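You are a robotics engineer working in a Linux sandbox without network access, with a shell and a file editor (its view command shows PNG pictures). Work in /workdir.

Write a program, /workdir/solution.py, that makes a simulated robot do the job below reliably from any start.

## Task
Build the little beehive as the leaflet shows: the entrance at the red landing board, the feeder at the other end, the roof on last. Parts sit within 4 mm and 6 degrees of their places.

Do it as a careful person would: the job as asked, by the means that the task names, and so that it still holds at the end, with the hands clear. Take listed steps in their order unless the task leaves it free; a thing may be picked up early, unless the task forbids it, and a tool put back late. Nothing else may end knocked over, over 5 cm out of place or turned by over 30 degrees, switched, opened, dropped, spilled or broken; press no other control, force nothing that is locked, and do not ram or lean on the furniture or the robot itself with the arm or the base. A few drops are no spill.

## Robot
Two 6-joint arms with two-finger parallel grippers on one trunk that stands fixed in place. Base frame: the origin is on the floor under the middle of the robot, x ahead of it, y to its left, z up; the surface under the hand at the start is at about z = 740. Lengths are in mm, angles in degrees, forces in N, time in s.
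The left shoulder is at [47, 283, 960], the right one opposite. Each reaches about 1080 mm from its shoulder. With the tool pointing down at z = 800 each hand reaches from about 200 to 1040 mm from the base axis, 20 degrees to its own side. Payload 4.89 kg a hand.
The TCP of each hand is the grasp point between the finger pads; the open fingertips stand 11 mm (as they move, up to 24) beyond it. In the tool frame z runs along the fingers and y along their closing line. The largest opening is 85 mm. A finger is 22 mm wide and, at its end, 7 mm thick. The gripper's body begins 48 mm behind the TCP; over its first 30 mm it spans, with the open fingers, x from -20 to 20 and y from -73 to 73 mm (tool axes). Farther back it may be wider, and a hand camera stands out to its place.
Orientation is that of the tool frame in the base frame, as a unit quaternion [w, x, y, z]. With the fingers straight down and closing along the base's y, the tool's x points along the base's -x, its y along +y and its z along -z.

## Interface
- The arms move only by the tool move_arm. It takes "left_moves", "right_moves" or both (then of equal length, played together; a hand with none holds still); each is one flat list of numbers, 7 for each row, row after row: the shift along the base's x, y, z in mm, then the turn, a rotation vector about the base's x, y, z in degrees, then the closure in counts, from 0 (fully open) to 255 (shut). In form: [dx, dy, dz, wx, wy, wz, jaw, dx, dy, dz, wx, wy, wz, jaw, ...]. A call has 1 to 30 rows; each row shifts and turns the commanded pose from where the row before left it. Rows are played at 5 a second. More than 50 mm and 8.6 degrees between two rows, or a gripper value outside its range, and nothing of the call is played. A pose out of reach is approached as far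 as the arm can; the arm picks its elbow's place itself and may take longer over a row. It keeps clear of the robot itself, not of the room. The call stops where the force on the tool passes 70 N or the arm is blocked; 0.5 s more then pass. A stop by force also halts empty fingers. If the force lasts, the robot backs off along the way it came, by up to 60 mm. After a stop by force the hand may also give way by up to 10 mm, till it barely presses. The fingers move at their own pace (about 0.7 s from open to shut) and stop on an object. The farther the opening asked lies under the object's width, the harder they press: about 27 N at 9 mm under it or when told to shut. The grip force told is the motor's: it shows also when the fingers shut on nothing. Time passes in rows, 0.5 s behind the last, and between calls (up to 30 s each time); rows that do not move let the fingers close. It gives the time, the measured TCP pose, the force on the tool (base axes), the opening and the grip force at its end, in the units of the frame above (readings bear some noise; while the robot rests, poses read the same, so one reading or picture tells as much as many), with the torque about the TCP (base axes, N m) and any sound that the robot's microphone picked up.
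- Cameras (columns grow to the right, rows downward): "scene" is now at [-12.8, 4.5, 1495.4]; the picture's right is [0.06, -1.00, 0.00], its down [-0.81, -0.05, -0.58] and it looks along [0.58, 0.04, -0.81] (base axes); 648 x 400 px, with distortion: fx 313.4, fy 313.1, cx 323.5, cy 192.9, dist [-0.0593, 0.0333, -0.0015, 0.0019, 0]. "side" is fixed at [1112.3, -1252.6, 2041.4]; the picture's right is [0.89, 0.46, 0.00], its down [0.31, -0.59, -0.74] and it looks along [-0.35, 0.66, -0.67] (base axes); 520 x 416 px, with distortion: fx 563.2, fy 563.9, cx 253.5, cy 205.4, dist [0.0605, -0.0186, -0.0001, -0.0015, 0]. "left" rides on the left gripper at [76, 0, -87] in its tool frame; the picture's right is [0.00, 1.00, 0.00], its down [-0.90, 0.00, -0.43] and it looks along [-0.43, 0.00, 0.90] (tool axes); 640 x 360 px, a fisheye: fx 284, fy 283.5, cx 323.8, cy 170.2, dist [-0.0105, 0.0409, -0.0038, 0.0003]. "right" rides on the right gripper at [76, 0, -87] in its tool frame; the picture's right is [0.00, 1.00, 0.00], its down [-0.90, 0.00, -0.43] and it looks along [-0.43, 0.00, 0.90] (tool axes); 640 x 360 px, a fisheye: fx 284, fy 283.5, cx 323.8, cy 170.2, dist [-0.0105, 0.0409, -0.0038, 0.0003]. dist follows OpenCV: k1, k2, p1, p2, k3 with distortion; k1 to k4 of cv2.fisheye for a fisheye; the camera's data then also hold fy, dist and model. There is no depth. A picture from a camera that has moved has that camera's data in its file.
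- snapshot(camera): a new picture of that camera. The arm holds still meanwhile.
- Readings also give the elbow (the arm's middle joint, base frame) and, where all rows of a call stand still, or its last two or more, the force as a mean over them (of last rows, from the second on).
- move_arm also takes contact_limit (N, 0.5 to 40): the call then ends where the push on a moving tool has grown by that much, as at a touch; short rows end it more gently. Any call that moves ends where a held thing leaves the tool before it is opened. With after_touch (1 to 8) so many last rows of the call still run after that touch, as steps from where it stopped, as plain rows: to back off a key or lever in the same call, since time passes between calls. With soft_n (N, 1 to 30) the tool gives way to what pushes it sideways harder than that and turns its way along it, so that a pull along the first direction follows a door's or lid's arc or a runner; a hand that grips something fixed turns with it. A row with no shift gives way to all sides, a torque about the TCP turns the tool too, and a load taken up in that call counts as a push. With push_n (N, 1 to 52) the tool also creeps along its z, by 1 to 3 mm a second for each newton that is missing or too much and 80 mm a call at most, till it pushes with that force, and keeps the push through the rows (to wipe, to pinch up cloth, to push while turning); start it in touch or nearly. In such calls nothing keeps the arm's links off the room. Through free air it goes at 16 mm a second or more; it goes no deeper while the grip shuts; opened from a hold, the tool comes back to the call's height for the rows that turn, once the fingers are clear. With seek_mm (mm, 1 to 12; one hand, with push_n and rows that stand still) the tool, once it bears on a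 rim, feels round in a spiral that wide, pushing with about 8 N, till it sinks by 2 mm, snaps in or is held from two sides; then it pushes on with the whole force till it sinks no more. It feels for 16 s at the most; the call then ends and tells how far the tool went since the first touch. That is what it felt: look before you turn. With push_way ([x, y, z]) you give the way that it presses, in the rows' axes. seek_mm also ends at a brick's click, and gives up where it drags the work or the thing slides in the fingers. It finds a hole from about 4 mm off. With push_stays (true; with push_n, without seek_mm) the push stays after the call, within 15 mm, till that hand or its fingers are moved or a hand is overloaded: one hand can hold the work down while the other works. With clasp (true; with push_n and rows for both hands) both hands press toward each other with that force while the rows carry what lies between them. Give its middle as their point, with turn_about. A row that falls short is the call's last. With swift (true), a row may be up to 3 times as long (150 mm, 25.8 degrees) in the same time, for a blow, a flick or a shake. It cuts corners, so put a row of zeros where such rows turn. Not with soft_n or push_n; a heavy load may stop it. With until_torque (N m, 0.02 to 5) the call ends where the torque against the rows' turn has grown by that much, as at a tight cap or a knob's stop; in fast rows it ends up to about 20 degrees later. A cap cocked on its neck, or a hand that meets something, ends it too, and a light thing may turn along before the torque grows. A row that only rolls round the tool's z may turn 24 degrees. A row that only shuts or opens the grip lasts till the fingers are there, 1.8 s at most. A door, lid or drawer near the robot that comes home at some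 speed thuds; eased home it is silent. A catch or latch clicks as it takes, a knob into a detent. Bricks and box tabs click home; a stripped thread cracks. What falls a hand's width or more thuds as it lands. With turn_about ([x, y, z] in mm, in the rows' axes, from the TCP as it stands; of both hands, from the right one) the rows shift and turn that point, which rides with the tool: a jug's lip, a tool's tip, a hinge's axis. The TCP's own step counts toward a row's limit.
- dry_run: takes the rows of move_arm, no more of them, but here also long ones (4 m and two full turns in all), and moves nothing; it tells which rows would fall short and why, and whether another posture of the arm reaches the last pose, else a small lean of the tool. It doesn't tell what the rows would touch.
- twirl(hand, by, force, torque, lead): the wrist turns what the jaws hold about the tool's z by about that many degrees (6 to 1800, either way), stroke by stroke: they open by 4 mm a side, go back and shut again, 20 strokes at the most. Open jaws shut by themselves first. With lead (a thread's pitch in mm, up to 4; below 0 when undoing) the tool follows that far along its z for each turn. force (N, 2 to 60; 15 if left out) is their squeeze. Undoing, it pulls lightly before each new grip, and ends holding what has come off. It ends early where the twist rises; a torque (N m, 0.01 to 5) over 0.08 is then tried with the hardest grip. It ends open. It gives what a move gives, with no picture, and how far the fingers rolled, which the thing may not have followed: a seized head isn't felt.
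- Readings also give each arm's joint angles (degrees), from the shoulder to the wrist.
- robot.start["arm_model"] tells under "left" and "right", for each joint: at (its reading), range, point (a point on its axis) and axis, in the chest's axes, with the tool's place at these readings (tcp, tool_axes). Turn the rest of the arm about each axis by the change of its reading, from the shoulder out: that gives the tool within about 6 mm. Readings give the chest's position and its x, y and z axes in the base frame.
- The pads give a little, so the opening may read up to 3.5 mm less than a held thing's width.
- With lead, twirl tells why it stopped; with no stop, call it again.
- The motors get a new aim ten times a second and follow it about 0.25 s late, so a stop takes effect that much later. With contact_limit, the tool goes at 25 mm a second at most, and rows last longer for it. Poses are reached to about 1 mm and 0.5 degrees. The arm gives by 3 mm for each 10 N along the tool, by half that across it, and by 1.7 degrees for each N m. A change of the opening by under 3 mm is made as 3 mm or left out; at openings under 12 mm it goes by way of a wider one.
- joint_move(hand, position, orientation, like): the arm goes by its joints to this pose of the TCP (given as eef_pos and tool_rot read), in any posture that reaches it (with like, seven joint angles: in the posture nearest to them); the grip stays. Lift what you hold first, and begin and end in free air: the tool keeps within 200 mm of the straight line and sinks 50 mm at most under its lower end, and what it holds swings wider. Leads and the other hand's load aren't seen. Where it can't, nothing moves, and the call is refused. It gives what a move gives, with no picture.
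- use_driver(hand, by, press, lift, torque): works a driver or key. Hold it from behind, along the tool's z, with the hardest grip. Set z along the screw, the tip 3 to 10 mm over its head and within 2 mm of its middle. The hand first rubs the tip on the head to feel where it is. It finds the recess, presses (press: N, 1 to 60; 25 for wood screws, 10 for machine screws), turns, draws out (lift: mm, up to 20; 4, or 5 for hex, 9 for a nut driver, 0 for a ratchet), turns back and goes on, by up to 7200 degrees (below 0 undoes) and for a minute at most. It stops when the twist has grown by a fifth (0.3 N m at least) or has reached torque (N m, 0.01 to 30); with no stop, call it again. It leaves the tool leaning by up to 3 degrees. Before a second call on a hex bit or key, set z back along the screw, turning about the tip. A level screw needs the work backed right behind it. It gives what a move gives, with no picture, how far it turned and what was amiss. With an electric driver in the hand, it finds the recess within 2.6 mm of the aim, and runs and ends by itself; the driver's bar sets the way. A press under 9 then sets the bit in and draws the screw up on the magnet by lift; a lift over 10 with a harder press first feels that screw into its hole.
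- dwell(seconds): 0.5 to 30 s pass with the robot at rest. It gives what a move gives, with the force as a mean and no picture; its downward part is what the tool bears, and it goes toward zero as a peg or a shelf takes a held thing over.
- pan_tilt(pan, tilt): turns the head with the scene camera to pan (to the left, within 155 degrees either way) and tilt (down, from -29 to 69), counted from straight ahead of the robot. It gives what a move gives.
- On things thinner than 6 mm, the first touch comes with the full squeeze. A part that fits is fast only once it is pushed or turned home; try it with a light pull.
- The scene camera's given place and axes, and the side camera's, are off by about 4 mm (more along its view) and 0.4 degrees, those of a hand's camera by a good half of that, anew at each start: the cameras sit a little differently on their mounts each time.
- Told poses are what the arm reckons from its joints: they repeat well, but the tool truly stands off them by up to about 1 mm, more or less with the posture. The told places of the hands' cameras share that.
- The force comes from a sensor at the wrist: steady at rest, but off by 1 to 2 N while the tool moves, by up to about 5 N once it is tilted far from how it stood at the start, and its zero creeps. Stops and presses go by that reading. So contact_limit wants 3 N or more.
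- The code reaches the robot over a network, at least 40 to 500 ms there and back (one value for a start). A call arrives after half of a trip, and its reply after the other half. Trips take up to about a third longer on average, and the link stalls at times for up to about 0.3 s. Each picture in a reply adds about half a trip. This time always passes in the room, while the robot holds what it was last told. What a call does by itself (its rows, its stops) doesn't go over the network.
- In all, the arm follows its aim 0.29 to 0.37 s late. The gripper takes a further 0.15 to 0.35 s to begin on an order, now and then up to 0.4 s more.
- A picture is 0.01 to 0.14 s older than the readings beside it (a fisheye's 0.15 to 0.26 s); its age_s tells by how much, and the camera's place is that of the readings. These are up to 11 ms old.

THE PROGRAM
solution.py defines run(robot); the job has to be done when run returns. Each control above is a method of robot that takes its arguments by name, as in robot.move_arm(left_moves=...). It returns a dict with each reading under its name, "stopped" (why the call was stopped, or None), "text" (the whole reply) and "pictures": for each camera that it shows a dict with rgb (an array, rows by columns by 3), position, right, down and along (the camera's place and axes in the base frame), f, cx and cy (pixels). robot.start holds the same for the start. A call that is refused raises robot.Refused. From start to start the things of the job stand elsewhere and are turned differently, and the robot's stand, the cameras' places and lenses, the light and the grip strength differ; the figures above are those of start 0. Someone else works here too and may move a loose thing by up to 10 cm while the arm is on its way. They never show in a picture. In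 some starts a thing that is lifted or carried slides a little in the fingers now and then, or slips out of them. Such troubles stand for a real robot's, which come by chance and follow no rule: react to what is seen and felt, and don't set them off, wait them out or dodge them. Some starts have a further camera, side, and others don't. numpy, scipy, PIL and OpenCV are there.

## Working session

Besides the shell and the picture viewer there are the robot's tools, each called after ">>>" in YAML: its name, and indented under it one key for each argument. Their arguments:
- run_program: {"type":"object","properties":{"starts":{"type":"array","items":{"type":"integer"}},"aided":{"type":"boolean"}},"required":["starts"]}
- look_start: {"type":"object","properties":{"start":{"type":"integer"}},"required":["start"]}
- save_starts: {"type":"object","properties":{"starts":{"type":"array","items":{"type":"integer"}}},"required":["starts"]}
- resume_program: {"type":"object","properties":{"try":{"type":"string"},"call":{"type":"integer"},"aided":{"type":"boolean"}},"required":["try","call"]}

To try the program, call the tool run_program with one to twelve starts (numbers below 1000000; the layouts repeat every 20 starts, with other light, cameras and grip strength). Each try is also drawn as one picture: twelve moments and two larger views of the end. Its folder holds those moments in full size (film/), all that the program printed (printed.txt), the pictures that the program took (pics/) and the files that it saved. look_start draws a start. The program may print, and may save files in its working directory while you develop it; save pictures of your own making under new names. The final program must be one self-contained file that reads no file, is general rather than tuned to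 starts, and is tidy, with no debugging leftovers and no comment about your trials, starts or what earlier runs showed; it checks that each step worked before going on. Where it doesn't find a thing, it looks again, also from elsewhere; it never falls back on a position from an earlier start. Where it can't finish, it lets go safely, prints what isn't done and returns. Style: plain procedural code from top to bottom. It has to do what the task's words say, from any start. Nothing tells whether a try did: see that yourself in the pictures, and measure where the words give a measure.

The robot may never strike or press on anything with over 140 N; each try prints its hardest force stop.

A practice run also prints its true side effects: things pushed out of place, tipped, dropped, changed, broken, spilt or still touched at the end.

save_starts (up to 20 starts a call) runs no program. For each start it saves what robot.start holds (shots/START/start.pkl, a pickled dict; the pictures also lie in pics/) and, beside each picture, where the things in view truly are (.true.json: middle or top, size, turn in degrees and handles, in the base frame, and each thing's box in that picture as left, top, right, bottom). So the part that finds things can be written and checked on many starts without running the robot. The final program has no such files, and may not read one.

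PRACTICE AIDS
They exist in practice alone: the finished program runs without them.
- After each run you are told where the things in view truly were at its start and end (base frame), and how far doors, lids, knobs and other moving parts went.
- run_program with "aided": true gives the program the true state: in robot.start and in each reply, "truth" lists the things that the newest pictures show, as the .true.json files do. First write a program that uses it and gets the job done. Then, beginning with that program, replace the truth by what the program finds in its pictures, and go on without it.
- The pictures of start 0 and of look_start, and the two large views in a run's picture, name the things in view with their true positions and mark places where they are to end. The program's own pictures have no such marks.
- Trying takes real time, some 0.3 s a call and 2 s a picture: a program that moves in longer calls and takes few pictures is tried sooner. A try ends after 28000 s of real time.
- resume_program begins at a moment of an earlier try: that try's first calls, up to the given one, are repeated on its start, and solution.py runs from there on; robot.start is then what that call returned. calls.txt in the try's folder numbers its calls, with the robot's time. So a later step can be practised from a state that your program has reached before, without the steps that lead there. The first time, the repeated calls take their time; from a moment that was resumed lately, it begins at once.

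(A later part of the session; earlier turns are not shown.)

```bash
cd /workdir; wc -l src/*.py; cat src/00_head.py src/10_geometry.py src/20_models.py src/30_camera.py
```

```text
   12 src/00_head.py
  148 src/10_geometry.py
   98 src/20_models.py
   61 src/30_camera.py
  165 src/40_fit.py
   96 src/50_find.py
  131 src/55_identify.py
  212 src/60_motion.py
  107 src/70_plan.py
  148 src/75_survey.py
  248 src/80_job.py
 1426 total
"""Builds the little beehive of the leaflet.

The robot surveys the bench with its hand cameras, calibrates them on the floor board and
then fits the parts in the leaflet's order. Each part is found by its colour and outline,
measured again in the fingers, lowered under a force limit and checked in a picture.
Poses are 4 x 4 matrices in the base frame; lengths are in mm, angles in degrees.
"""
import cv2
import numpy as np
from scipy.spatial.transform import Rotation, Slerp


# ---------------------------------------------------------------- geometry

def vec(*values):
    return np.array(values, float)


def unit(v):
    return v / np.linalg.norm(v)


def shift(x=0.0, y=0.0, z=0.0):
    pose = np.eye(4)
    pose[:3, 3] = x, y, z
    return pose


def turn(x=0.0, y=0.0, z=0.0):
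    """The pose that turns by this rotation vector, in degrees."""
    pose = np.eye(4)
    pose[:3, :3] = cv2.Rodrigues(np.radians(vec(x, y, z)))[0]
    return pose


def inv(pose):
    return np.linalg.inv(pose)


def apply(pose, points):
    return np.asarray(points, float) @ pose[:3, :3].T + pose[:3, 3]


def nudge(step):
    """The pose of a small step: three shifts in mm, three turns in degrees."""
    return shift(*step[:3]) @ turn(*step[3:])


def step_of(pose):
    return np.r_[pose[:3, 3], Rotation.from_matrix(pose[:3, :3]).as_rotvec(degrees=True)]


def distance(pose, other):
    return np.linalg.norm(pose[:3, 3] - other[:3, 3])


def yaw_of(pose):
    return np.degrees(np.arctan2(pose[1, 0], pose[0, 0]))


def lean_of(pose):
    return np.degrees(np.arccos(np.clip(pose[2, 2], -1, 1)))


def upright(pose):
    return shift(*pose[:3, 3]) @ turn(z=yaw_of(pose))


def wrap(angle):
    return (angle + 180) % 360 - 180


def box(x0, x1, y0, y1, z0, z1):
    return [sorted((x0, x1)), sorted((y0, y1)), sorted((z0, z1))]


def slab(width, depth, z0, z1, x=0.0, y=0.0):
    return box(x - width / 2, x + width / 2, y - depth / 2, y + depth / 2, z0, z1)


def depth_outside(boxes, points):
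    """How far each point lies from the nearest box; below 0 inside one."""
    gap = np.maximum(boxes[:, :, 0] - points[:, None], points[:, None] - boxes[:, :, 1])
    return (np.linalg.norm(np.maximum(gap, 0), axis=2) + np.minimum(gap.max(2), 0)).min(1)


def first_hit(boxes, starts, rays):
    """How far each ray goes until it enters a box; infinite if it meets none."""
    rays = np.where(np.abs(rays) < 1e-9, 1e-9, rays)[..., None, :]
    near = (boxes[:, :, 0] + 0.1 - starts[..., None, :]) / rays
    far = (boxes[:, :, 1] - 0.1 - starts[..., None, :]) / rays
    enter = np.maximum(np.minimum(near, far).max(-1), 0)
    return np.where(enter < np.maximum(near, far).min(-1), enter, np.inf).min(-1)


def separation(pose, boxes, other_pose, other_boxes, sweep):
    """The least gap between two sets of boxes while the first moves by the sweep; below 0 if they overlap."""
    own, other = pose[:3, :3].T, other_pose[:3, :3].T
    axes = np.vstack([own, other, np.cross(np.vstack([own, sweep])[:, None], np.vstack([own, other])).reshape(-1, 3)])
    length = np.linalg.norm(axes, axis=1)
    axes = (axes[length > 0.02] / length[length > 0.02, None]).T
    middles = (apply(pose, boxes.mean(2)) + sweep / 2) @ axes
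    radii = np.ptp(boxes, axis=2) @ np.abs(own @ axes) / 2 + np.abs(sweep @ axes) / 2
    other_middles = apply(other_pose, other_boxes.mean(2)) @ axes
    other_radii = np.ptp(other_boxes, axis=2) @ np.abs(other @ axes) / 2
    return (np.abs(middles[:, None] - other_middles) - radii[:, None] - other_radii).max(2).min()


def line(a, b, spacing=2.5):
    """Rows of point and direction along a straight edge."""
    a, b = vec(*a), vec(*b)
    length = np.linalg.norm(b - a)
    count = int(np.clip(round(length / spacing), 1, 8 + length / 8))
    along = (np.arange(count) + 0.5) / count
    if length > 6:
        along = (1 + along * (length - 2)) / length
    return np.c_[a + along[:, None] * (b - a), np.tile((b - a) / length, (count, 1))]


def outline(width, depth, z, x=0.0, y=0.0, spacing=2.5):
    corners = [(x + i * width / 2, y + j * depth / 2, z) for i, j in ((1, 1), (-1, 1), (-1, -1), (1, -1))]
    return np.vstack([line(corners[i - 1], corners[i], spacing) for i in range(4)])


def circle(radius, z, x=0.0, y=0.0):
    a = np.linspace(0, 2 * np.pi, int(8 + 2 * radius), endpoint=False)
    return np.c_[x + radius * np.cos(a), y + radius * np.sin(a), z + 0 * a, -np.sin(a), np.cos(a), 0 * a]


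def box_edges(boxes):
    """Samples of the convex edges of a union of boxes."""
    found = []
    for limits in boxes:
        for axis in range(3):
            a, b = (axis + 1) % 3, (axis + 2) % 3
            for i, j in ((0, 0), (0, 1), (1, 0), (1, 1)):
                ends = limits.T.copy()
                ends[:, a], ends[:, b] = limits[a, i], limits[b, j]
                edge = line(*ends)
                filled = 0
                for da, db in ((1, 1), (1, -1), (-1, 1), (-1, -1)):
                    probe = edge[:, :3].copy()
                    probe[:, a] += 0.2 * da
                    probe[:, b] += 0.2 * db
                    filled = filled + (depth_outside(boxes, probe) <= 0)
                found.append(edge[filled == 1])
    return np.vstack(found)


def disc(radius, z0, z1):
    """Boxes that together come close to an upright cylinder."""
    return [slab(2 * radius * a, 2 * radius * b, z0, z1) for a, b in ((0.97, 0.45), (0.77, 0.77), (0.45, 0.97))]


def shape(boxes, marks=(), plain=()):
    """A model: boxes with their edges, further edges (marks), and boxes without edges (plain)."""
    edges = [box_edges(np.array(boxes, float))] if len(boxes) else []
    return {"boxes": np.array(list(boxes) + list(plain), float), "edges": np.vstack([np.zeros((0, 6))] + edges + list(marks))}


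# ---------------------------------------------------------------- the kit and the hand
# The hive's frame lies on the floor board, midway between the mortises, x toward the entrance.
# Each part's frame lies at the middle of its foot, x along its length and z up.

FLOOR_HEIGHT = 24.0
HALF_LENGTH, HALF_WIDTH = 118.0, 67.0  # from the hive's middle to a post's
WALL_HEIGHT = 110.0
NOTCHES = (-90.0, -54.0, -18.0, 18.0, 54.0, 90.0)
NOTCH_DEPTH = 9.5
CORNERS = ((1, 1), (-1, 1), (-1, -1), (1, -1))
MORTISES = [outline(14.6, 14.6, 0, i * HALF_LENGTH, j * HALF_WIDTH, 1.5) for i, j in CORNERS]

RAILS = [box(s * 20, s * 32, -15, -11, 0, 32) for s in (-1, 1)] + [box(s * 26, s * 32, -11, -5, 0, 32) for s in (-1, 1)]
POST_SLOTS = (-33.0, -91.0, -149.0, -207.0)  # from the slide's holder

MODELS = {
    "floor": shape([], MORTISES + [outline(305.5, 174, 0, 14.75), outline(26.5, 169, 0, 153.1)],
                   [slab(305.5, 174, -FLOOR_HEIGHT, 0, 14.75)]),
    "landing board": shape([slab(26.5, 169, -1, 0)]),
    "post": shape([box(-8, 14, -8, 14, 0, 110), box(-14, -8, 5.5, 14, 0, 110), box(5.5, 14, -14, -8, 0, 110),
                   box(-14, -5.5, -14, -5.5, 0, 110)], plain=[slab(14, 14, -16, 0), slab(7, 7, 110, 119)]),
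    "post's ends": shape([slab(14, 14, -16, 0)], [circle(4, 119)], [slab(28, 28, 0, 110)]),
    "side wall": shape([slab(219, 10, 0, WALL_HEIGHT - NOTCH_DEPTH)]
                       + [slab(18.3, 10, 0, WALL_HEIGHT, x) for x in (-72, -36, 0, 36, 72)]
                       + [box(s * 98.8, s * 109.5, -5, 5, 0, WALL_HEIGHT) for s in (-1, 1)]),
    "plain wall": shape([slab(117, 10, 0, WALL_HEIGHT)]),
    "entrance wall": shape([slab(117, 10, 11, WALL_HEIGHT)]
                           + [box(s * 17, s * 58.5, -5, 5, 0, 11) for s in (-1, 1)] + RAILS),
    "rails": shape(RAILS, plain=[slab(117, 10, 0, WALL_HEIGHT)]),
    "slide": shape([slab(50, 4.5, 0, 46), box(-7, 7, -19.5, -2, 26.5, 46)]),
    "feeder": shape([slab(102, 3, 0, 94, 0, s * 10.5) for s in (-1, 1)] + [slab(3, 24, 0, 94, s * 49.5) for s in (-1, 1)]
                    + [slab(102, 24, 0, 3)] + [box(s * 51, s * 72, -8, 8, 85, 94) for s in (-1, 1)]),
    "frame": shape([slab(144, 16, 83, 92)],
                   plain=[slab(102, 12, 0, 6), slab(89, 2, 6, 83)] + [slab(7, 15, 6, 83, s * 47.5) for s in (-1, 1)]),
    "crown board": shape([slab(264, 162, 0, 8)] + [slab(264, 8, 8, 24, 0, s * 77) for s in (-1, 1)]
                         + [slab(8, 162, 8, 24, s * 128) for s in (-1, 1)]
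                         + [slab(14, 146, 8, 24, s * 52) for s in (-1, 1)], [circle(15.2, 8)]),
    "cork": shape([], [circle(18.9, 21.2), circle(18.9, 8.8)], disc(18, 9, 21) + disc(14, 0, 9)),
    "roof": shape([slab(281.5, 179.5, 0, 36.5), slab(120, 20, 36.5, 58.5)]),
    "post rack": shape([box(s * 3, s * 11, -24, 24, 0, 20) for s in (-1, 1)],
                       [outline(14.6, 14.6, 0, x, 0, 1.5) for x in POST_SLOTS] + [outline(261, 48, 0, -102.5)],
                       [slab(261, 48, -18, 0, -102.5)]),
    "rack": shape([]),
    "leaflet": shape([slab(421, 2, 0, 297)]),
    "leaflet's foot": shape([], [line((-210, -1, 0), (210, -1, 0))], [slab(421, 2, 0, 30)]),
    "shoulder": shape([], plain=[box(-200, 60, -60, 60, -60, 250)]),
    "table": shape([], plain=[slab(3000, 3000, -40, 0)]),
}

# For each kind of part: how many there are, its colour, the heights of its foot over the table in its rack
# or standing free, and the rack's boxes around it.
KINDS = {
    "post": (4, "wood", (18,), []),
    "side wall": (2, "blue", (8,), [slab(278, 46, -8, 0)] + [slab(16, 28, 0, 32, s * 98) for s in (-1, 1)]),
    "plain wall": (1, "yellow", (8,), [slab(140, 46, -8, 0)] + [slab(16, 28, 0, 32, s * 47) for s in (-1, 1)]),
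    "entrance wall": (1, "yellow", (8,), [slab(140, 46, -8, 0)] + [slab(16, 28, 0, 32, s * 47) for s in (-1, 1)]),
    "frame": (5, "wood", (14,), [slab(10, 108, -14, 91, s * 67) for s in (-1, 1)]),
    "feeder": (1, "green", (12, 0), []),
    "crown board": (1, "wood", (0,), []),
    "roof": (1, "grey", (0,), []),
    "cork": (1, "wood", (0,), []),
    "slide": (1, "red", (18,), []),
}

# Turns, across and along the part, by which it may lean or lie.
TILTS = {"post": ((25, 0), (78, 0), (90, 0), (102, 0)), "side wall": ((12, 0), (28, 0), (70, 0), (90, 0), (110, 0)),
         "plain wall": ((12, 0), (28, 0), (0, 14), (0, 28)), "slide": ((56.6, 0), (38, 0), (20, 0))}

HAND_BODY = ([box(-20, 20, -40, 40, -95, -54), box(-57, -30, -20, 20, -114, -70)] + disc(40, -200, -82)
             + disc(55, -300, -190))
HAND_CAMERA = [box(58, 94, -16, 16, -106, -72), box(30, 70, -12, 12, -114, -94)]


def tip_reach(opening):
    """How far the fingertips stand beyond the TCP at this opening."""
    swing = 5.8 + opening / 2
    return -32.6 + np.sqrt(57.0 ** 2 - (swing - 12.0) ** 2)


def finger_boxes(opening):
    half, tip = opening / 2, tip_reach(opening)
    boxes = []
    for s in (-1, 1):
        boxes += [box(-11, 11, s * half, s * (half + 7.5), tip - 37.5, tip),
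                  box(-11, 11, s * half, s * (half + 14), tip - 50, tip - 6.5),
                  box(-14, 14, s * half, s * (half + 32), tip - 55, tip - 36)]
        for part in np.linspace(0, 0.75, 4):
            inner = max(half * (1 - part - 0.25), min(half, 8))
            outer = (half + 32) + (part + 0.25) * (max(half + 32, 66) - half - 32)
            low = tip - 52
            boxes.append(box(-20, 20, s * inner, s * outer, low + (-75 - low) * (part + 0.25), low + (-75 - low) * part))
    return boxes


def hand_boxes(opening):
    return np.array(finger_boxes(opening) + HAND_BODY + HAND_CAMERA, float)


# ---------------------------------------------------------------- cameras

CAMERA_ON_TOOL = shift(75.7, 0, -87) @ turn(z=90) @ turn(x=-25.5)
MOUNT = {"left": np.eye(4), "right": np.eye(4), "scene": np.eye(4)}  # corrections of the told camera poses


def make_view(camera, picture, tcp=None, opening=85.0):
    """A picture made ready for measuring. A hand camera is placed by its tool, whose position is tcp."""
    axes = np.array([picture["right"], picture["down"], picture["along"]], float).T
    told, tool = shift(*picture["position"]), None
    told[:3, :3] = Rotation.from_matrix(axes).as_matrix()
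    if tcp is not None:
        tool = told @ inv(CAMERA_ON_TOOL)
        tool[:3, 3] = tcp
        told = tool @ CAMERA_ON_TOOL
    rgb = cv2.GaussianBlur(picture["rgb"].astype(np.float32) / 255, (0, 0), 0.7)
    return {"camera": camera, "told": told, "tool": tool, "opening": opening, "rgb": rgb,
            "lab": cv2.cvtColor(rgb, cv2.COLOR_RGB2Lab) * np.float32([1, 1.3, 1.3]),
            "focal": vec(picture["f"], picture.get("fy", picture["f"])),
            "centre": vec(picture["cx"], picture["cy"]),
            "dist": vec(*picture["dist"]), "fisheye": picture["model"] == "fisheye"}


def eye_of(view):
    return view["told"] @ MOUNT[view["camera"]]


def to_pixels(view, points):
    """The pixels of points given in the camera's own frame."""
    k = view["dist"]
    if view["fisheye"]:
        radius = np.hypot(points[..., 0], points[..., 1]) + 1e-9
        angle = np.arctan2(radius, points[..., 2])
        a2 = np.minimum(angle, 1.5) ** 2
        flat = points[..., :2] * (angle * (1 + a2 * (k[0] + a2 * (k[1] + a2 * (k[2] + a2 * k[3])))) / radius)[..., None]
    else:
        x, y = (points[..., i] / np.maximum(points[..., 2], 1.0) for i in (0, 1))
        r2 = np.minimum(x * x + y * y, 3.0)
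        radial = 1 + r2 * (k[0] + r2 * (k[1] + r2 * k[4]))
        flat = np.stack([x * radial + 2 * k[2] * x * y + k[3] * (r2 + 2 * x * x),
                         y * radial + 2 * k[3] * x * y + k[2] * (r2 + 2 * y * y)], -1)
    return flat * view["focal"] + view["centre"]


def project(view, points):
    return to_pixels(view, apply(inv(eye_of(view)), points))


def in_picture(view, pixels, margin=4):
    size = vec(*view["rgb"].shape[1::-1])
    inside = ((pixels > margin) & (pixels < size - 1 - margin)).all(-1)
    if view["fisheye"]:
        inside &= np.linalg.norm(pixels - view["centre"], axis=-1) < 1.06 * view["focal"][0]
    return inside


def sample(image, pixels):
    maps = pixels.astype(np.float32)
    return cv2.remap(image, maps[..., 0], maps[..., 1], cv2.INTER_LINEAR)
```

```bash
cd /workdir; cat src/40_fit.py src/50_find.py src/55_identify.py
```

```text
# ---------------------------------------------------------------- fitting models to the edges in pictures
# A thing is a dict with its kind, its model and its pose; while "hand" is set, the pose is in that tool's frame.

def make_thing(kind, pose):
    return {"kind": kind, "model": MODELS[kind], "pose": pose, "hand": None}


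def pose_in(view, thing):
    return view["tool"] @ thing["pose"] if thing["hand"] else thing["pose"]


def hidden(view, points, things):
    """Which points the things or the hand's own fingers hide in this view."""
    eye = eye_of(view)[:3, 3]
    solids = [(pose_in(view, t), t["model"]["boxes"]) for t in things if t["hand"] in (None, view["camera"])]
    if view["tool"] is not None:
        fingers = np.array(finger_boxes(view["opening"]) + HAND_BODY[:1] + HAND_BODY[2:5], float)
        solids.append((view["tool"], fingers + vec(-0.7, 0.7)))
    length = np.linalg.norm(points - eye, axis=1)
    rays, covered = (points - eye) / length[:, None], np.zeros(len(points), bool)
    for pose, boxes in solids:
        start, turned = apply(inv(pose), eye), rays @ pose[:3, :3]
        bounds = np.array([[boxes[:, :, 0].min(0), boxes[:, :, 1].max(0)]]).transpose(0, 2, 1)
        near = ~covered & (first_hit(bounds, start, turned) < length)
        covered[near] = first_hit(boxes, start, turned[near]) < length[near]
    return covered


def edge_profiles(view, thing, others, reach):
    """The thing's visible edge samples, with the picture's edge strength across each of them."""
    pose, edges = pose_in(view, thing), thing["model"]["edges"]
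    points = apply(pose, edges[:, :3])
    pixels = project(view, points)
    along = project(view, points + edges[:, 3:] @ pose[:3, :3].T) - pixels
    scale = view["focal"][0] / np.linalg.norm(points - eye_of(view)[:3, 3], axis=1)
    keep = in_picture(view, pixels) & (np.linalg.norm(along, axis=1) > 0.25 * scale)
    keep[keep] = ~hidden(view, points[keep], [thing] + [t for t in others if t is not thing])
    if keep.sum() < 3:
        return None
    pixels, along = pixels[keep], along[keep] / np.linalg.norm(along[keep], axis=1, keepdims=True)
    normal = along[:, ::-1] * vec(-1, 1)
    across = np.arange(-reach - 1, reach + 1.1, 0.5)
    track = pixels[:, None] + across[None, :, None] * normal[:, None]
    colours = sum(sample(view["lab"], track + slip * along[:, None]) for slip in (-1.5, 0, 1.5)) / 3
    strength = np.linalg.norm(colours[:, 2:] - colours[:, :-2], axis=2)
    return {"view": view, "thing": thing, "local": edges[keep, :3], "index": np.flatnonzero(keep), "pixels": pixels,
            "normal": normal, "across": across[1:-1], "strength": strength, "scale": scale[keep]}


def edge_peaks(seen):
    """The sub-pixel places and the weights of the maxima of edge strength."""
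    strength = seen["strength"]
    before, middle, after = strength[:, :-2], strength[:, 1:-1], strength[:, 2:]
    is_peak = (middle > before) & (middle >= after)
    bend = np.minimum(before - 2 * middle + after, -1e-6)
    seen["place"] = seen["across"][1:-1] + np.where(is_peak, 0.25 * (before - after) / bend, 0)
    seen["weight"] = is_peak * middle ** 2 / (middle ** 2 + 2.0 ** 2) * middle / (middle + 4)


def edge_offsets(seen, pose, eye):
    pixels = to_pixels(seen["view"], apply(inv(eye) @ pose, seen["local"]))
    return ((pixels - seen["pixels"]) * seen["normal"]).sum(1)


def offset_slopes(seen, pivot=None):
    """How the edge samples move across their edges for a step of the thing about a pivot, or else of the camera."""
    pose, eye = pose_in(seen["view"], seen["thing"]), eye_of(seen["view"])
    steps = [nudge(0.05 * row) for row in np.eye(6)]
    if pivot is None:
        return np.stack([edge_offsets(seen, pose, eye @ s) for s in steps], 1) / 0.05
    return np.stack([edge_offsets(seen, pose @ pivot @ s @ inv(pivot), eye) for s in steps], 1) / 0.05


def pull(seen, offsets, width):
    """For each sample, the way to its likeliest edge and the trust in it."""
    miss = seen["place"] - offsets[:, None]
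    liking = seen["weight"] * np.exp(-0.5 * (miss / width) ** 2)
    best = liking.argmax(1)[:, None]
    return np.take_along_axis(miss, best, 1)[:, 0], np.take_along_axis(liking, best, 1)[:, 0]


def search_step(seens, spread, pivot):
    """The step, within about the spread, that lays the most samples on edges."""
    rng = np.random.default_rng(1)
    slopes = np.vstack([offset_slopes(s, pivot) for s in seens])
    place, weight = (np.vstack([s[key] for s in seens]) for key in ("place", "weight"))
    chosen = rng.permutation(len(slopes))[:500]
    slopes, place, weight = slopes[chosen], place[chosen], weight[chosen]
    across = seens[0]["across"]
    steps, rows = np.zeros((1, 6)), np.arange(len(slopes))
    for width, size, count in ((2.0, 1.0, 3000), (1.5, 0.3, 1500), (1.0, 0.12, 1000), (0.8, 0.05, 600)):
        table = (weight[:, None] * np.exp(-0.5 * ((place[:, None] - across[None, :, None]) / width) ** 2)).max(2)
        table[:, [0, -1]] = 0
        steps = np.vstack([steps, steps[rng.integers(len(steps), size=count)] + rng.normal(size=(count, 6)) * spread * size])
        cells = np.clip(np.rint((steps @ slopes.T - across[0]) * 2).astype(int), 0, len(across) - 1)
        score = table[rows, cells].mean(1) - 0.004 * ((steps / spread) ** 2).sum(1)
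        steps = steps[np.argsort(-score)[:max(1, count // 60)]]
    return steps[0]


def gather(views, thing, others, reach):
    seens = [s for s in (edge_profiles(view, thing, others, reach) for view in views) if s]
    for seen in seens:
        edge_peaks(seen)
    return seens


def fit(thing, views, spread, others=(), pivot=np.eye(4), search=True):
    """Moves the thing's pose onto the edges in the views. The spread tells how far off it may be, along and
    about the axes of the pivot, a frame on the thing. Gives for each visible sample how well it lies on an edge."""
    spread = np.maximum(vec(*spread), 1e-3)
    first = thing["pose"] @ pivot
    seens = gather(views, thing, others, 4)
    if seens and search:
        slopes = np.vstack([offset_slopes(s, pivot) for s in seens])
        reach = int(np.clip(2.5 * np.percentile(np.linalg.norm(slopes * spread, axis=1), 90), 4, 40))
        thing["pose"] = first @ nudge(search_step(gather(views, thing, others, reach), spread, pivot)) @ inv(pivot)
    for width in (1.5, 1.0, 0.8):
        seens = gather(views, thing, others, 4)
        if not seens:
            return np.zeros(1)
        slopes = [offset_slopes(s, pivot) for s in seens]
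        step, so_far = np.zeros(6), step_of(inv(first) @ thing["pose"] @ pivot)
        for _ in range(5):
            lhs, rhs = np.diag(spread ** -2), -(so_far + step) / spread ** 2
            for seen, slope in zip(seens, slopes):
                miss, trust = pull(seen, slope @ step, width)
                lhs, rhs = lhs + (slope.T * trust) @ slope, rhs + (slope.T * trust) @ miss
            step = step + np.linalg.solve(lhs, rhs)
        thing["pose"] = thing["pose"] @ pivot @ nudge(step) @ inv(pivot)
    return np.concatenate([pull(s, slope @ step, 0.8)[1] for s, slope in zip(seens, slopes)])


def calibrate(views, things, others=()):
    """Fits the things' poses and the hand cameras' mounts together."""
    hands = sorted({view["camera"] for view in views})
    spread = np.r_[np.tile([5, 5, 5, 0.5, 0.5, 0.5], len(hands)), np.tile([10, 10, 10, 0.05, 0.05, 5], len(things)),
                   np.tile([0.3, 0.3, 0.3, 0.02, 0.02, 0.02], len(views))]
    slack = np.zeros((len(views), 6))  # each view's own error
    for width in (3.0, 2.0, 1.5, 1.0, 0.8, 0.8):
        terms = []
        for v, view in enumerate(views):
            for t, thing in enumerate(things):
                for seen in gather([view], thing, list(things) + list(others), 8):
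                    slope = np.zeros((len(seen["local"]), len(spread) // 6, 6))
                    slope[:, hands.index(view["camera"])] = slope[:, v - len(views)] = offset_slopes(seen)
                    slope[:, len(hands) + t] = offset_slopes(seen, np.eye(4))
                    terms.append((seen, slope.reshape(len(slope), -1)))
        so_far = np.r_[np.ravel([step_of(MOUNT[h]) for h in hands]), np.zeros(6 * (len(things) + len(views)))]
        step = np.r_[np.zeros(6 * (len(hands) + len(things))), slack.ravel()]
        for _ in range(5):
            lhs, rhs = np.diag(spread ** -2), -(so_far + step) / spread ** 2
            for seen, slope in terms:
                miss, trust = pull(seen, slope @ step, width)
                lhs, rhs = lhs + (slope.T * trust) @ slope, rhs + (slope.T * trust) @ miss
            step = step + np.linalg.solve(lhs, rhs)
        steps = step.reshape(-1, 6)
        slack = steps[-len(views):]
        for hand, change in zip(hands, steps):
            MOUNT[hand] = MOUNT[hand] @ nudge(change)
        for thing, change in zip(things, steps[len(hands):]):
            thing["pose"] = thing["pose"] @ nudge(change)
    return slack


# ---------------------------------------------------------------- finding things by colour

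COLOURS = {  # ranges of hue, saturation and value; a second range is for glaring light
    "red": [((-20, 14), (0.52, 2), (0.12, 2))],
    "wood": [((21, 42), (0.28, 0.76), (0.3, 2)), ((21, 62), (0.08, 0.5), (0.9, 2))],
    "yellow": [((39, 62), (0.58, 2), (0.3, 2)), ((44, 64), (0.35, 2), (0.9, 2))],
    "green": [((95, 165), (0.39, 2), (0.08, 2))],
    "blue": [((180, 230), (0.24, 2), (0.12, 2))],
    "grey": [((-90, 400), (-1, 0.3), (0.3, 2))],
    "white": [((-90, 400), (-1, 0.22), (0.3, 2))],
}
CELL = 2.5  # the pitch of the search grid


def colour_mask(view, colour):
    """For each pixel, from 0 to 1, how well it has this colour."""
    if colour not in view:
        hsv = cv2.cvtColor(view["rgb"], cv2.COLOR_RGB2HSV)
        hsv[..., 0] = (hsv[..., 0] + 60) % 360 - 60
        within = [np.minimum(hsv - r[:, 0], r[:, 1] - hsv) / np.float32([4, 0.08, 0.1]) for r in np.float32(COLOURS[colour])]
        view[colour] = np.clip(0.5 + np.min(within, 3).max(0), 0, 1)
    return view[colour]


def clear_mask(view):
    """1 for the pixels that show the room, 0 for the lens's border and the hand's own fingers."""
    if "clear" not in view:
        rows, columns = np.indices(view["rgb"].shape[:2])
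        view["clear"] = in_picture(view, np.stack([columns, rows], -1), 1).astype(np.float32)
        if view["tool"] is not None:
            for limits in finger_boxes(view["opening"]) + HAND_BODY[:1]:
                pixels = project(view, apply(view["tool"], box_edges(np.array([limits]) + vec(-2, 2))[:, :3]))
                cv2.fillConvexPoly(view["clear"], cv2.convexHull(pixels.astype(np.int32)), 0)
    return view["clear"]


def level_maps(views, colour, xs, ys, z):
    """Three maps of a level grid, as means over the views: the colour's share, and the edges' doubled direction."""
    grid = np.stack(np.broadcast_arrays(xs[:, None], ys, z), -1)
    total, count = np.zeros((3,) + grid.shape[:2], np.float32), 0.7
    for view in views:
        pixels = project(view, grid)
        clear = cv2.erode(sample(clear_mask(view), pixels), None)
        lab = sample(view["lab"], pixels)
        dx, dy = (cv2.Sobel(lab, -1, *order, scale=0.25) for order in ((0, 1), (1, 0)))
        xx, yy, xy = (np.einsum("ijk,ijk->ij", a, b) for a, b in ((dx, dx), (dy, dy), (dx, dy)))
        weight = clear / (xx + yy + 8.0 ** 2)
        total += clear * sample(colour_mask(view, colour), pixels), weight * (yy - xx), weight * -2 * xy
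        count = count + clear
    return total / count


def top_template(model, rest):
    """Points on the upper faces of a model in this resting pose, and samples of its upper edges."""
    size, up, rng = np.abs(model["boxes"]).max() * 1.5, rest[2, :3], np.random.default_rng(1)
    points = np.c_[rng.uniform(-size, size, (20000, 2)), np.full(20000, 500.0)]
    points[:, 2] -= first_hit(model["boxes"], apply(inv(rest), points), -up)
    lowest = points[:, 2].max() - 30
    edges = model["edges"][np.isinf(first_hit(model["boxes"] + vec(-0.5, 0.5), model["edges"][:, :3] + 2 * up, up))]
    edges = np.c_[apply(rest, edges[:, :3]), edges[:, 3:] @ rest[:3, :3].T]
    edges = edges[(edges[:, 2] > lowest) & (np.abs(edges[:, 5]) < 0.7)]
    return points[points[:, 2] > lowest][:40], rng.permutation(edges)[:80]


def proposals(views, model, colour, rest, area, count):
    """The poses within the area, turned about z from the resting pose, that best suit the colour and the outline."""
    inner, edges = top_template(model, rest)
    points = np.vstack([inner, edges[:, :3]])
    radius = np.hypot(points[:, 0], points[:, 1]).max()
    border = int(radius / CELL) + 2
    xs, ys = (np.arange(low - border * CELL, high + border * CELL, CELL) for low, high in area[:2])
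    levels, level = np.unique(np.round((points[:, 2] - points[:, 2].max()) / 6), return_inverse=True)
    maps = np.stack([level_maps(views, colour, xs, ys, area[2] + points[level == i, 2].mean()) for i in range(len(levels))], 1)
    stride, margin = (1, 7) if radius < 100 else (2, 21)
    likely = cv2.dilate((maps[0].max(0) > 0.45).astype(np.uint8), np.ones((margin, margin)))
    i, j = border + stride * np.array(np.nonzero(likely[border:-border:stride, border:-border:stride]))
    shares, cosines, sines = maps.reshape(3, -1)
    yaws = np.arange(0, 360, min(10, 220 / radius))
    scores = np.zeros((len(yaws), len(i)))
    for row, yaw in zip(scores, yaws):
        cells = np.rint(apply(turn(z=yaw), points)[:, :2] / CELL).astype(int)
        cells = (level * len(xs) + cells[:, 0]) * len(ys) + cells[:, 1]
        share = shares[(i * len(ys) + j)[:, None] + cells[:len(inner)]].mean(1)
        cells = (i * len(ys) + j)[share > 0.3, None] + cells[len(inner):]
        doubled = 2 * (np.arctan2(edges[:, 4], edges[:, 3]) + np.radians(yaw))
        row[share > 0.3] = share[share > 0.3] * (cosines[cells] @ np.cos(doubled) + sines[cells] @ np.sin(doubled)) / len(edges)
    best, found = scores.max(0), []
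    while len(found) < count and len(best) and best.max() > 0.04:
        k = best.argmax()
        place = shift(xs[i[k]], ys[j[k]], area[2]) @ turn(z=yaws[scores[:, k].argmax()])
        found.append((best[k], place @ rest))
        local = apply(inv(place), np.c_[xs[i], ys[j], 0 * i])
        best[(np.abs(local[:, :2]) < np.abs(points[:, :2]).max(0) + 12).all(1)] = 0
    return found


def centre_of(model):
    return (model["boxes"][:, :, 0].min(0) + model["boxes"][:, :, 1].max(0)) / 2


def corners_of(boxes):
    return np.vstack([boxes[:, (0, 1, 2), (i, j, k)] for i in (0, 1) for j in (0, 1) for k in (0, 1)])


def lying(kind, attitude):
    """The pose in which a part with this attitude just touches the table."""
    return shift(z=-apply(attitude, corners_of(MODELS[kind]["boxes"]))[:, 2].min()) @ attitude


def colour_share(thing, colour, views, others):
    """How much of what the views show of the thing's faces has its colour."""
    boxes, rng = thing["model"]["boxes"], np.random.default_rng(1)
    if thing["kind"] in ("frame", "roof"):
        boxes = boxes[:1]
    chosen = rng.choice(boxes, 150, p=np.ptp(boxes, axis=2).prod(1) / np.ptp(boxes, axis=2).prod(1).sum())
    inside = rng.uniform(chosen[:, :, 0], chosen[:, :, 1])
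    if thing["kind"] == "roof":
        inside[:, 2] = boxes[0, 2, 1] - 1
    total, count = 0.0, 5.0
    for view in views:
        points = apply(pose_in(view, thing), inside)
        pixels = project(view, points)[None]
        shown = sample(clear_mask(view), pixels)[0] > 0.9
        shown[shown] = ~hidden(view, points[shown], [t for t in others if t is not thing and t["kind"] != "table"])
        total, count = total + sample(colour_mask(view, colour), pixels)[0, shown].sum(), count + shown.sum()
    return total / count


def level_spread(kind, shifts, height, lean, yaw):
    return shifts, shifts, height, lean, lean, 0.01 if kind == "cork" else yaw


def measure(thing, views, spread, others):
    """Fits a thing that stands on the bench; the spread is along and about level axes. Gives its support."""
    middle = apply(thing["pose"], centre_of(thing["model"]))
    pivot = inv(thing["pose"]) @ shift(*middle) @ turn(z=yaw_of(thing["pose"]))
    support = fit(thing, views, spread, others, pivot)
    share = colour_share(thing, KINDS[thing["kind"]][1], views, others)
    thing["match"] = support.mean() * min(1.0, share / 0.6) * min(1.0, len(support) / 20)
    return support


def nearest_views(views, point, count):
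    """The views that show this point from closest by."""
    def remoteness(view):
        shown = sample(clear_mask(view), project(view, point)[None, None])[0, 0]
        return np.linalg.norm(eye_of(view)[:3, 3] - point) + 500 * (1 - shown)
    return sorted(views, key=remoteness)[:count]


def evidence_for(detail, pose, views, others):
    """How much more edge the views show of this detail of a part than chance would give."""
    return (fit(make_thing(detail, pose), views, (0.5, 0.5, 0.5, 0, 0, 0), others, search=False) - 0.27).sum()


def identify(kind, pose, views, others, fallen=False):
    """The part at about this pose, turned as the views show it: a post by its grooves and its ends, an end wall by
    its rails. A part that has fallen may lean any way."""
    spread = level_spread(kind, 2, 3, 5, 4) if fallen or kind == "slide" else level_spread(kind, 2, 1.5, 0.3, 3)
    variants = [make_thing(kind, pose @ turn(z=yaw)) for yaw in ((0, 90, 180, 270) if kind == "post" else (0,))]
    thing = max(variants, key=lambda variant: (measure(variant, views, spread, others) - 0.27).sum())
    if kind == "post" and lean_of(thing["pose"]) > 45:
        end_for_end = shift(z=WALL_HEIGHT) @ turn(*(180 * unit(vec(1, 1, 0))))
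        thing["pose"] = max(thing["pose"], thing["pose"] @ end_for_end,
                            key=lambda pose: evidence_for("post's ends", pose, views, others))
    if kind in ("plain wall", "entrance wall"):
        poses = [thing["pose"] @ turn(z=yaw) for yaw in (0, 180)]
        evidence = [evidence_for("rails", pose, views, others) for pose in poses]
        thing.update(make_thing("entrance wall" if max(evidence) > 25 else "plain wall", poses[np.argmax(evidence)]))
    return thing


def overlaps(thing, others):
    boxes = thing["model"]["boxes"]
    return any(separation(thing["pose"], boxes, other["pose"], other["model"]["boxes"], np.zeros(3))
               < (-12 if other["kind"] == "leaflet" else -4)
               for other in others if not other["hand"] and other["kind"] not in ("rack", "post rack"))


def rests_of(kind, fallen):
    """The poses in which a part may stand or lie, and after a fall also lean, on the table or on something low."""
    rests = [shift(z=height) for height in KINDS[kind][2]]
    if fallen or kind == "slide":
        rests += [shift(z=height) @ lying(kind, turn(*tilt)) for tilt in TILTS.get(kind, ()) for height in (0, 22)[:1 + fallen]]
    return rests


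def find(kind, views, area, others, count=1, fallen=False):
    """Up to so many parts of a kind in the area that are none of the other things."""
    sought = "plain wall" if kind == "entrance wall" else kind
    candidates = []
    for rest in rests_of(sought, fallen):
        poses = [pose for _, pose in proposals(views, MODELS[sought], KINDS[kind][1], rest, area, count + 6)]
        for pose in [pose for pose in poses if not overlaps(make_thing(sought, pose), others)][:count + 1]:
            nearest = nearest_views(views, apply(pose, centre_of(MODELS[kind])), 5)
            candidates.append(identify(sought, pose, nearest, others, fallen))
    found = []
    for thing in sorted(candidates, key=lambda thing: -thing["match"]):
        if thing["kind"] == kind and thing["match"] > 0.25 and not overlaps(thing, list(others) + found):
            found.append(thing)
    return found[:count]


def find_leaflet(views, area, others):
    """The leaflet, which leans back from the robot, as a list of one or none."""
    found = []
    for _, pose in proposals(views, MODELS["leaflet's foot"], "white", shift(z=3) @ turn(x=-30), area, 5):
        leaflet = make_thing("leaflet", upright(pose) @ turn(z=180 * (pose[:2, 1] @ pose[:2, 3] < 0)) @ turn(x=-30))
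        support = fit(leaflet, views, (8, 3, 2, 1, 0.1, 1), others).mean()
        found.append(dict(leaflet, match=support * colour_share(leaflet, "white", views, others)))
    return [leaflet for leaflet in sorted(found, key=lambda leaflet: -leaflet["match"])[:1] if leaflet["match"] > 0.15]


def racks_of(parts, table):
    """The racks, as boxes around the parts that stand in them."""
    return [dict(make_thing("rack", upright(part["pose"])), model=shape([], plain=KINDS[part["kind"]][3])) for part in parts
            if KINDS[part["kind"]][3] and abs(part["pose"][2, 3] - table - KINDS[part["kind"]][2][0]) < 4]


def find_post_rack(posts, views, others):
    """The rack of the posts, with the slide's holder at one end, as a list of one or none."""
    racks = [make_thing("post rack", upright(post["pose"]) @ shift(-x)) for post in posts[:1] for x in POST_SLOTS]
    for rack in racks:
        rack["match"] = fit(rack, nearest_views(views, rack["pose"][:3, 3], 5), (1, 1, 0.5, 0.01, 0.01, 1), others).mean()
    return sorted(racks, key=lambda rack: -rack["match"])[:1]
```

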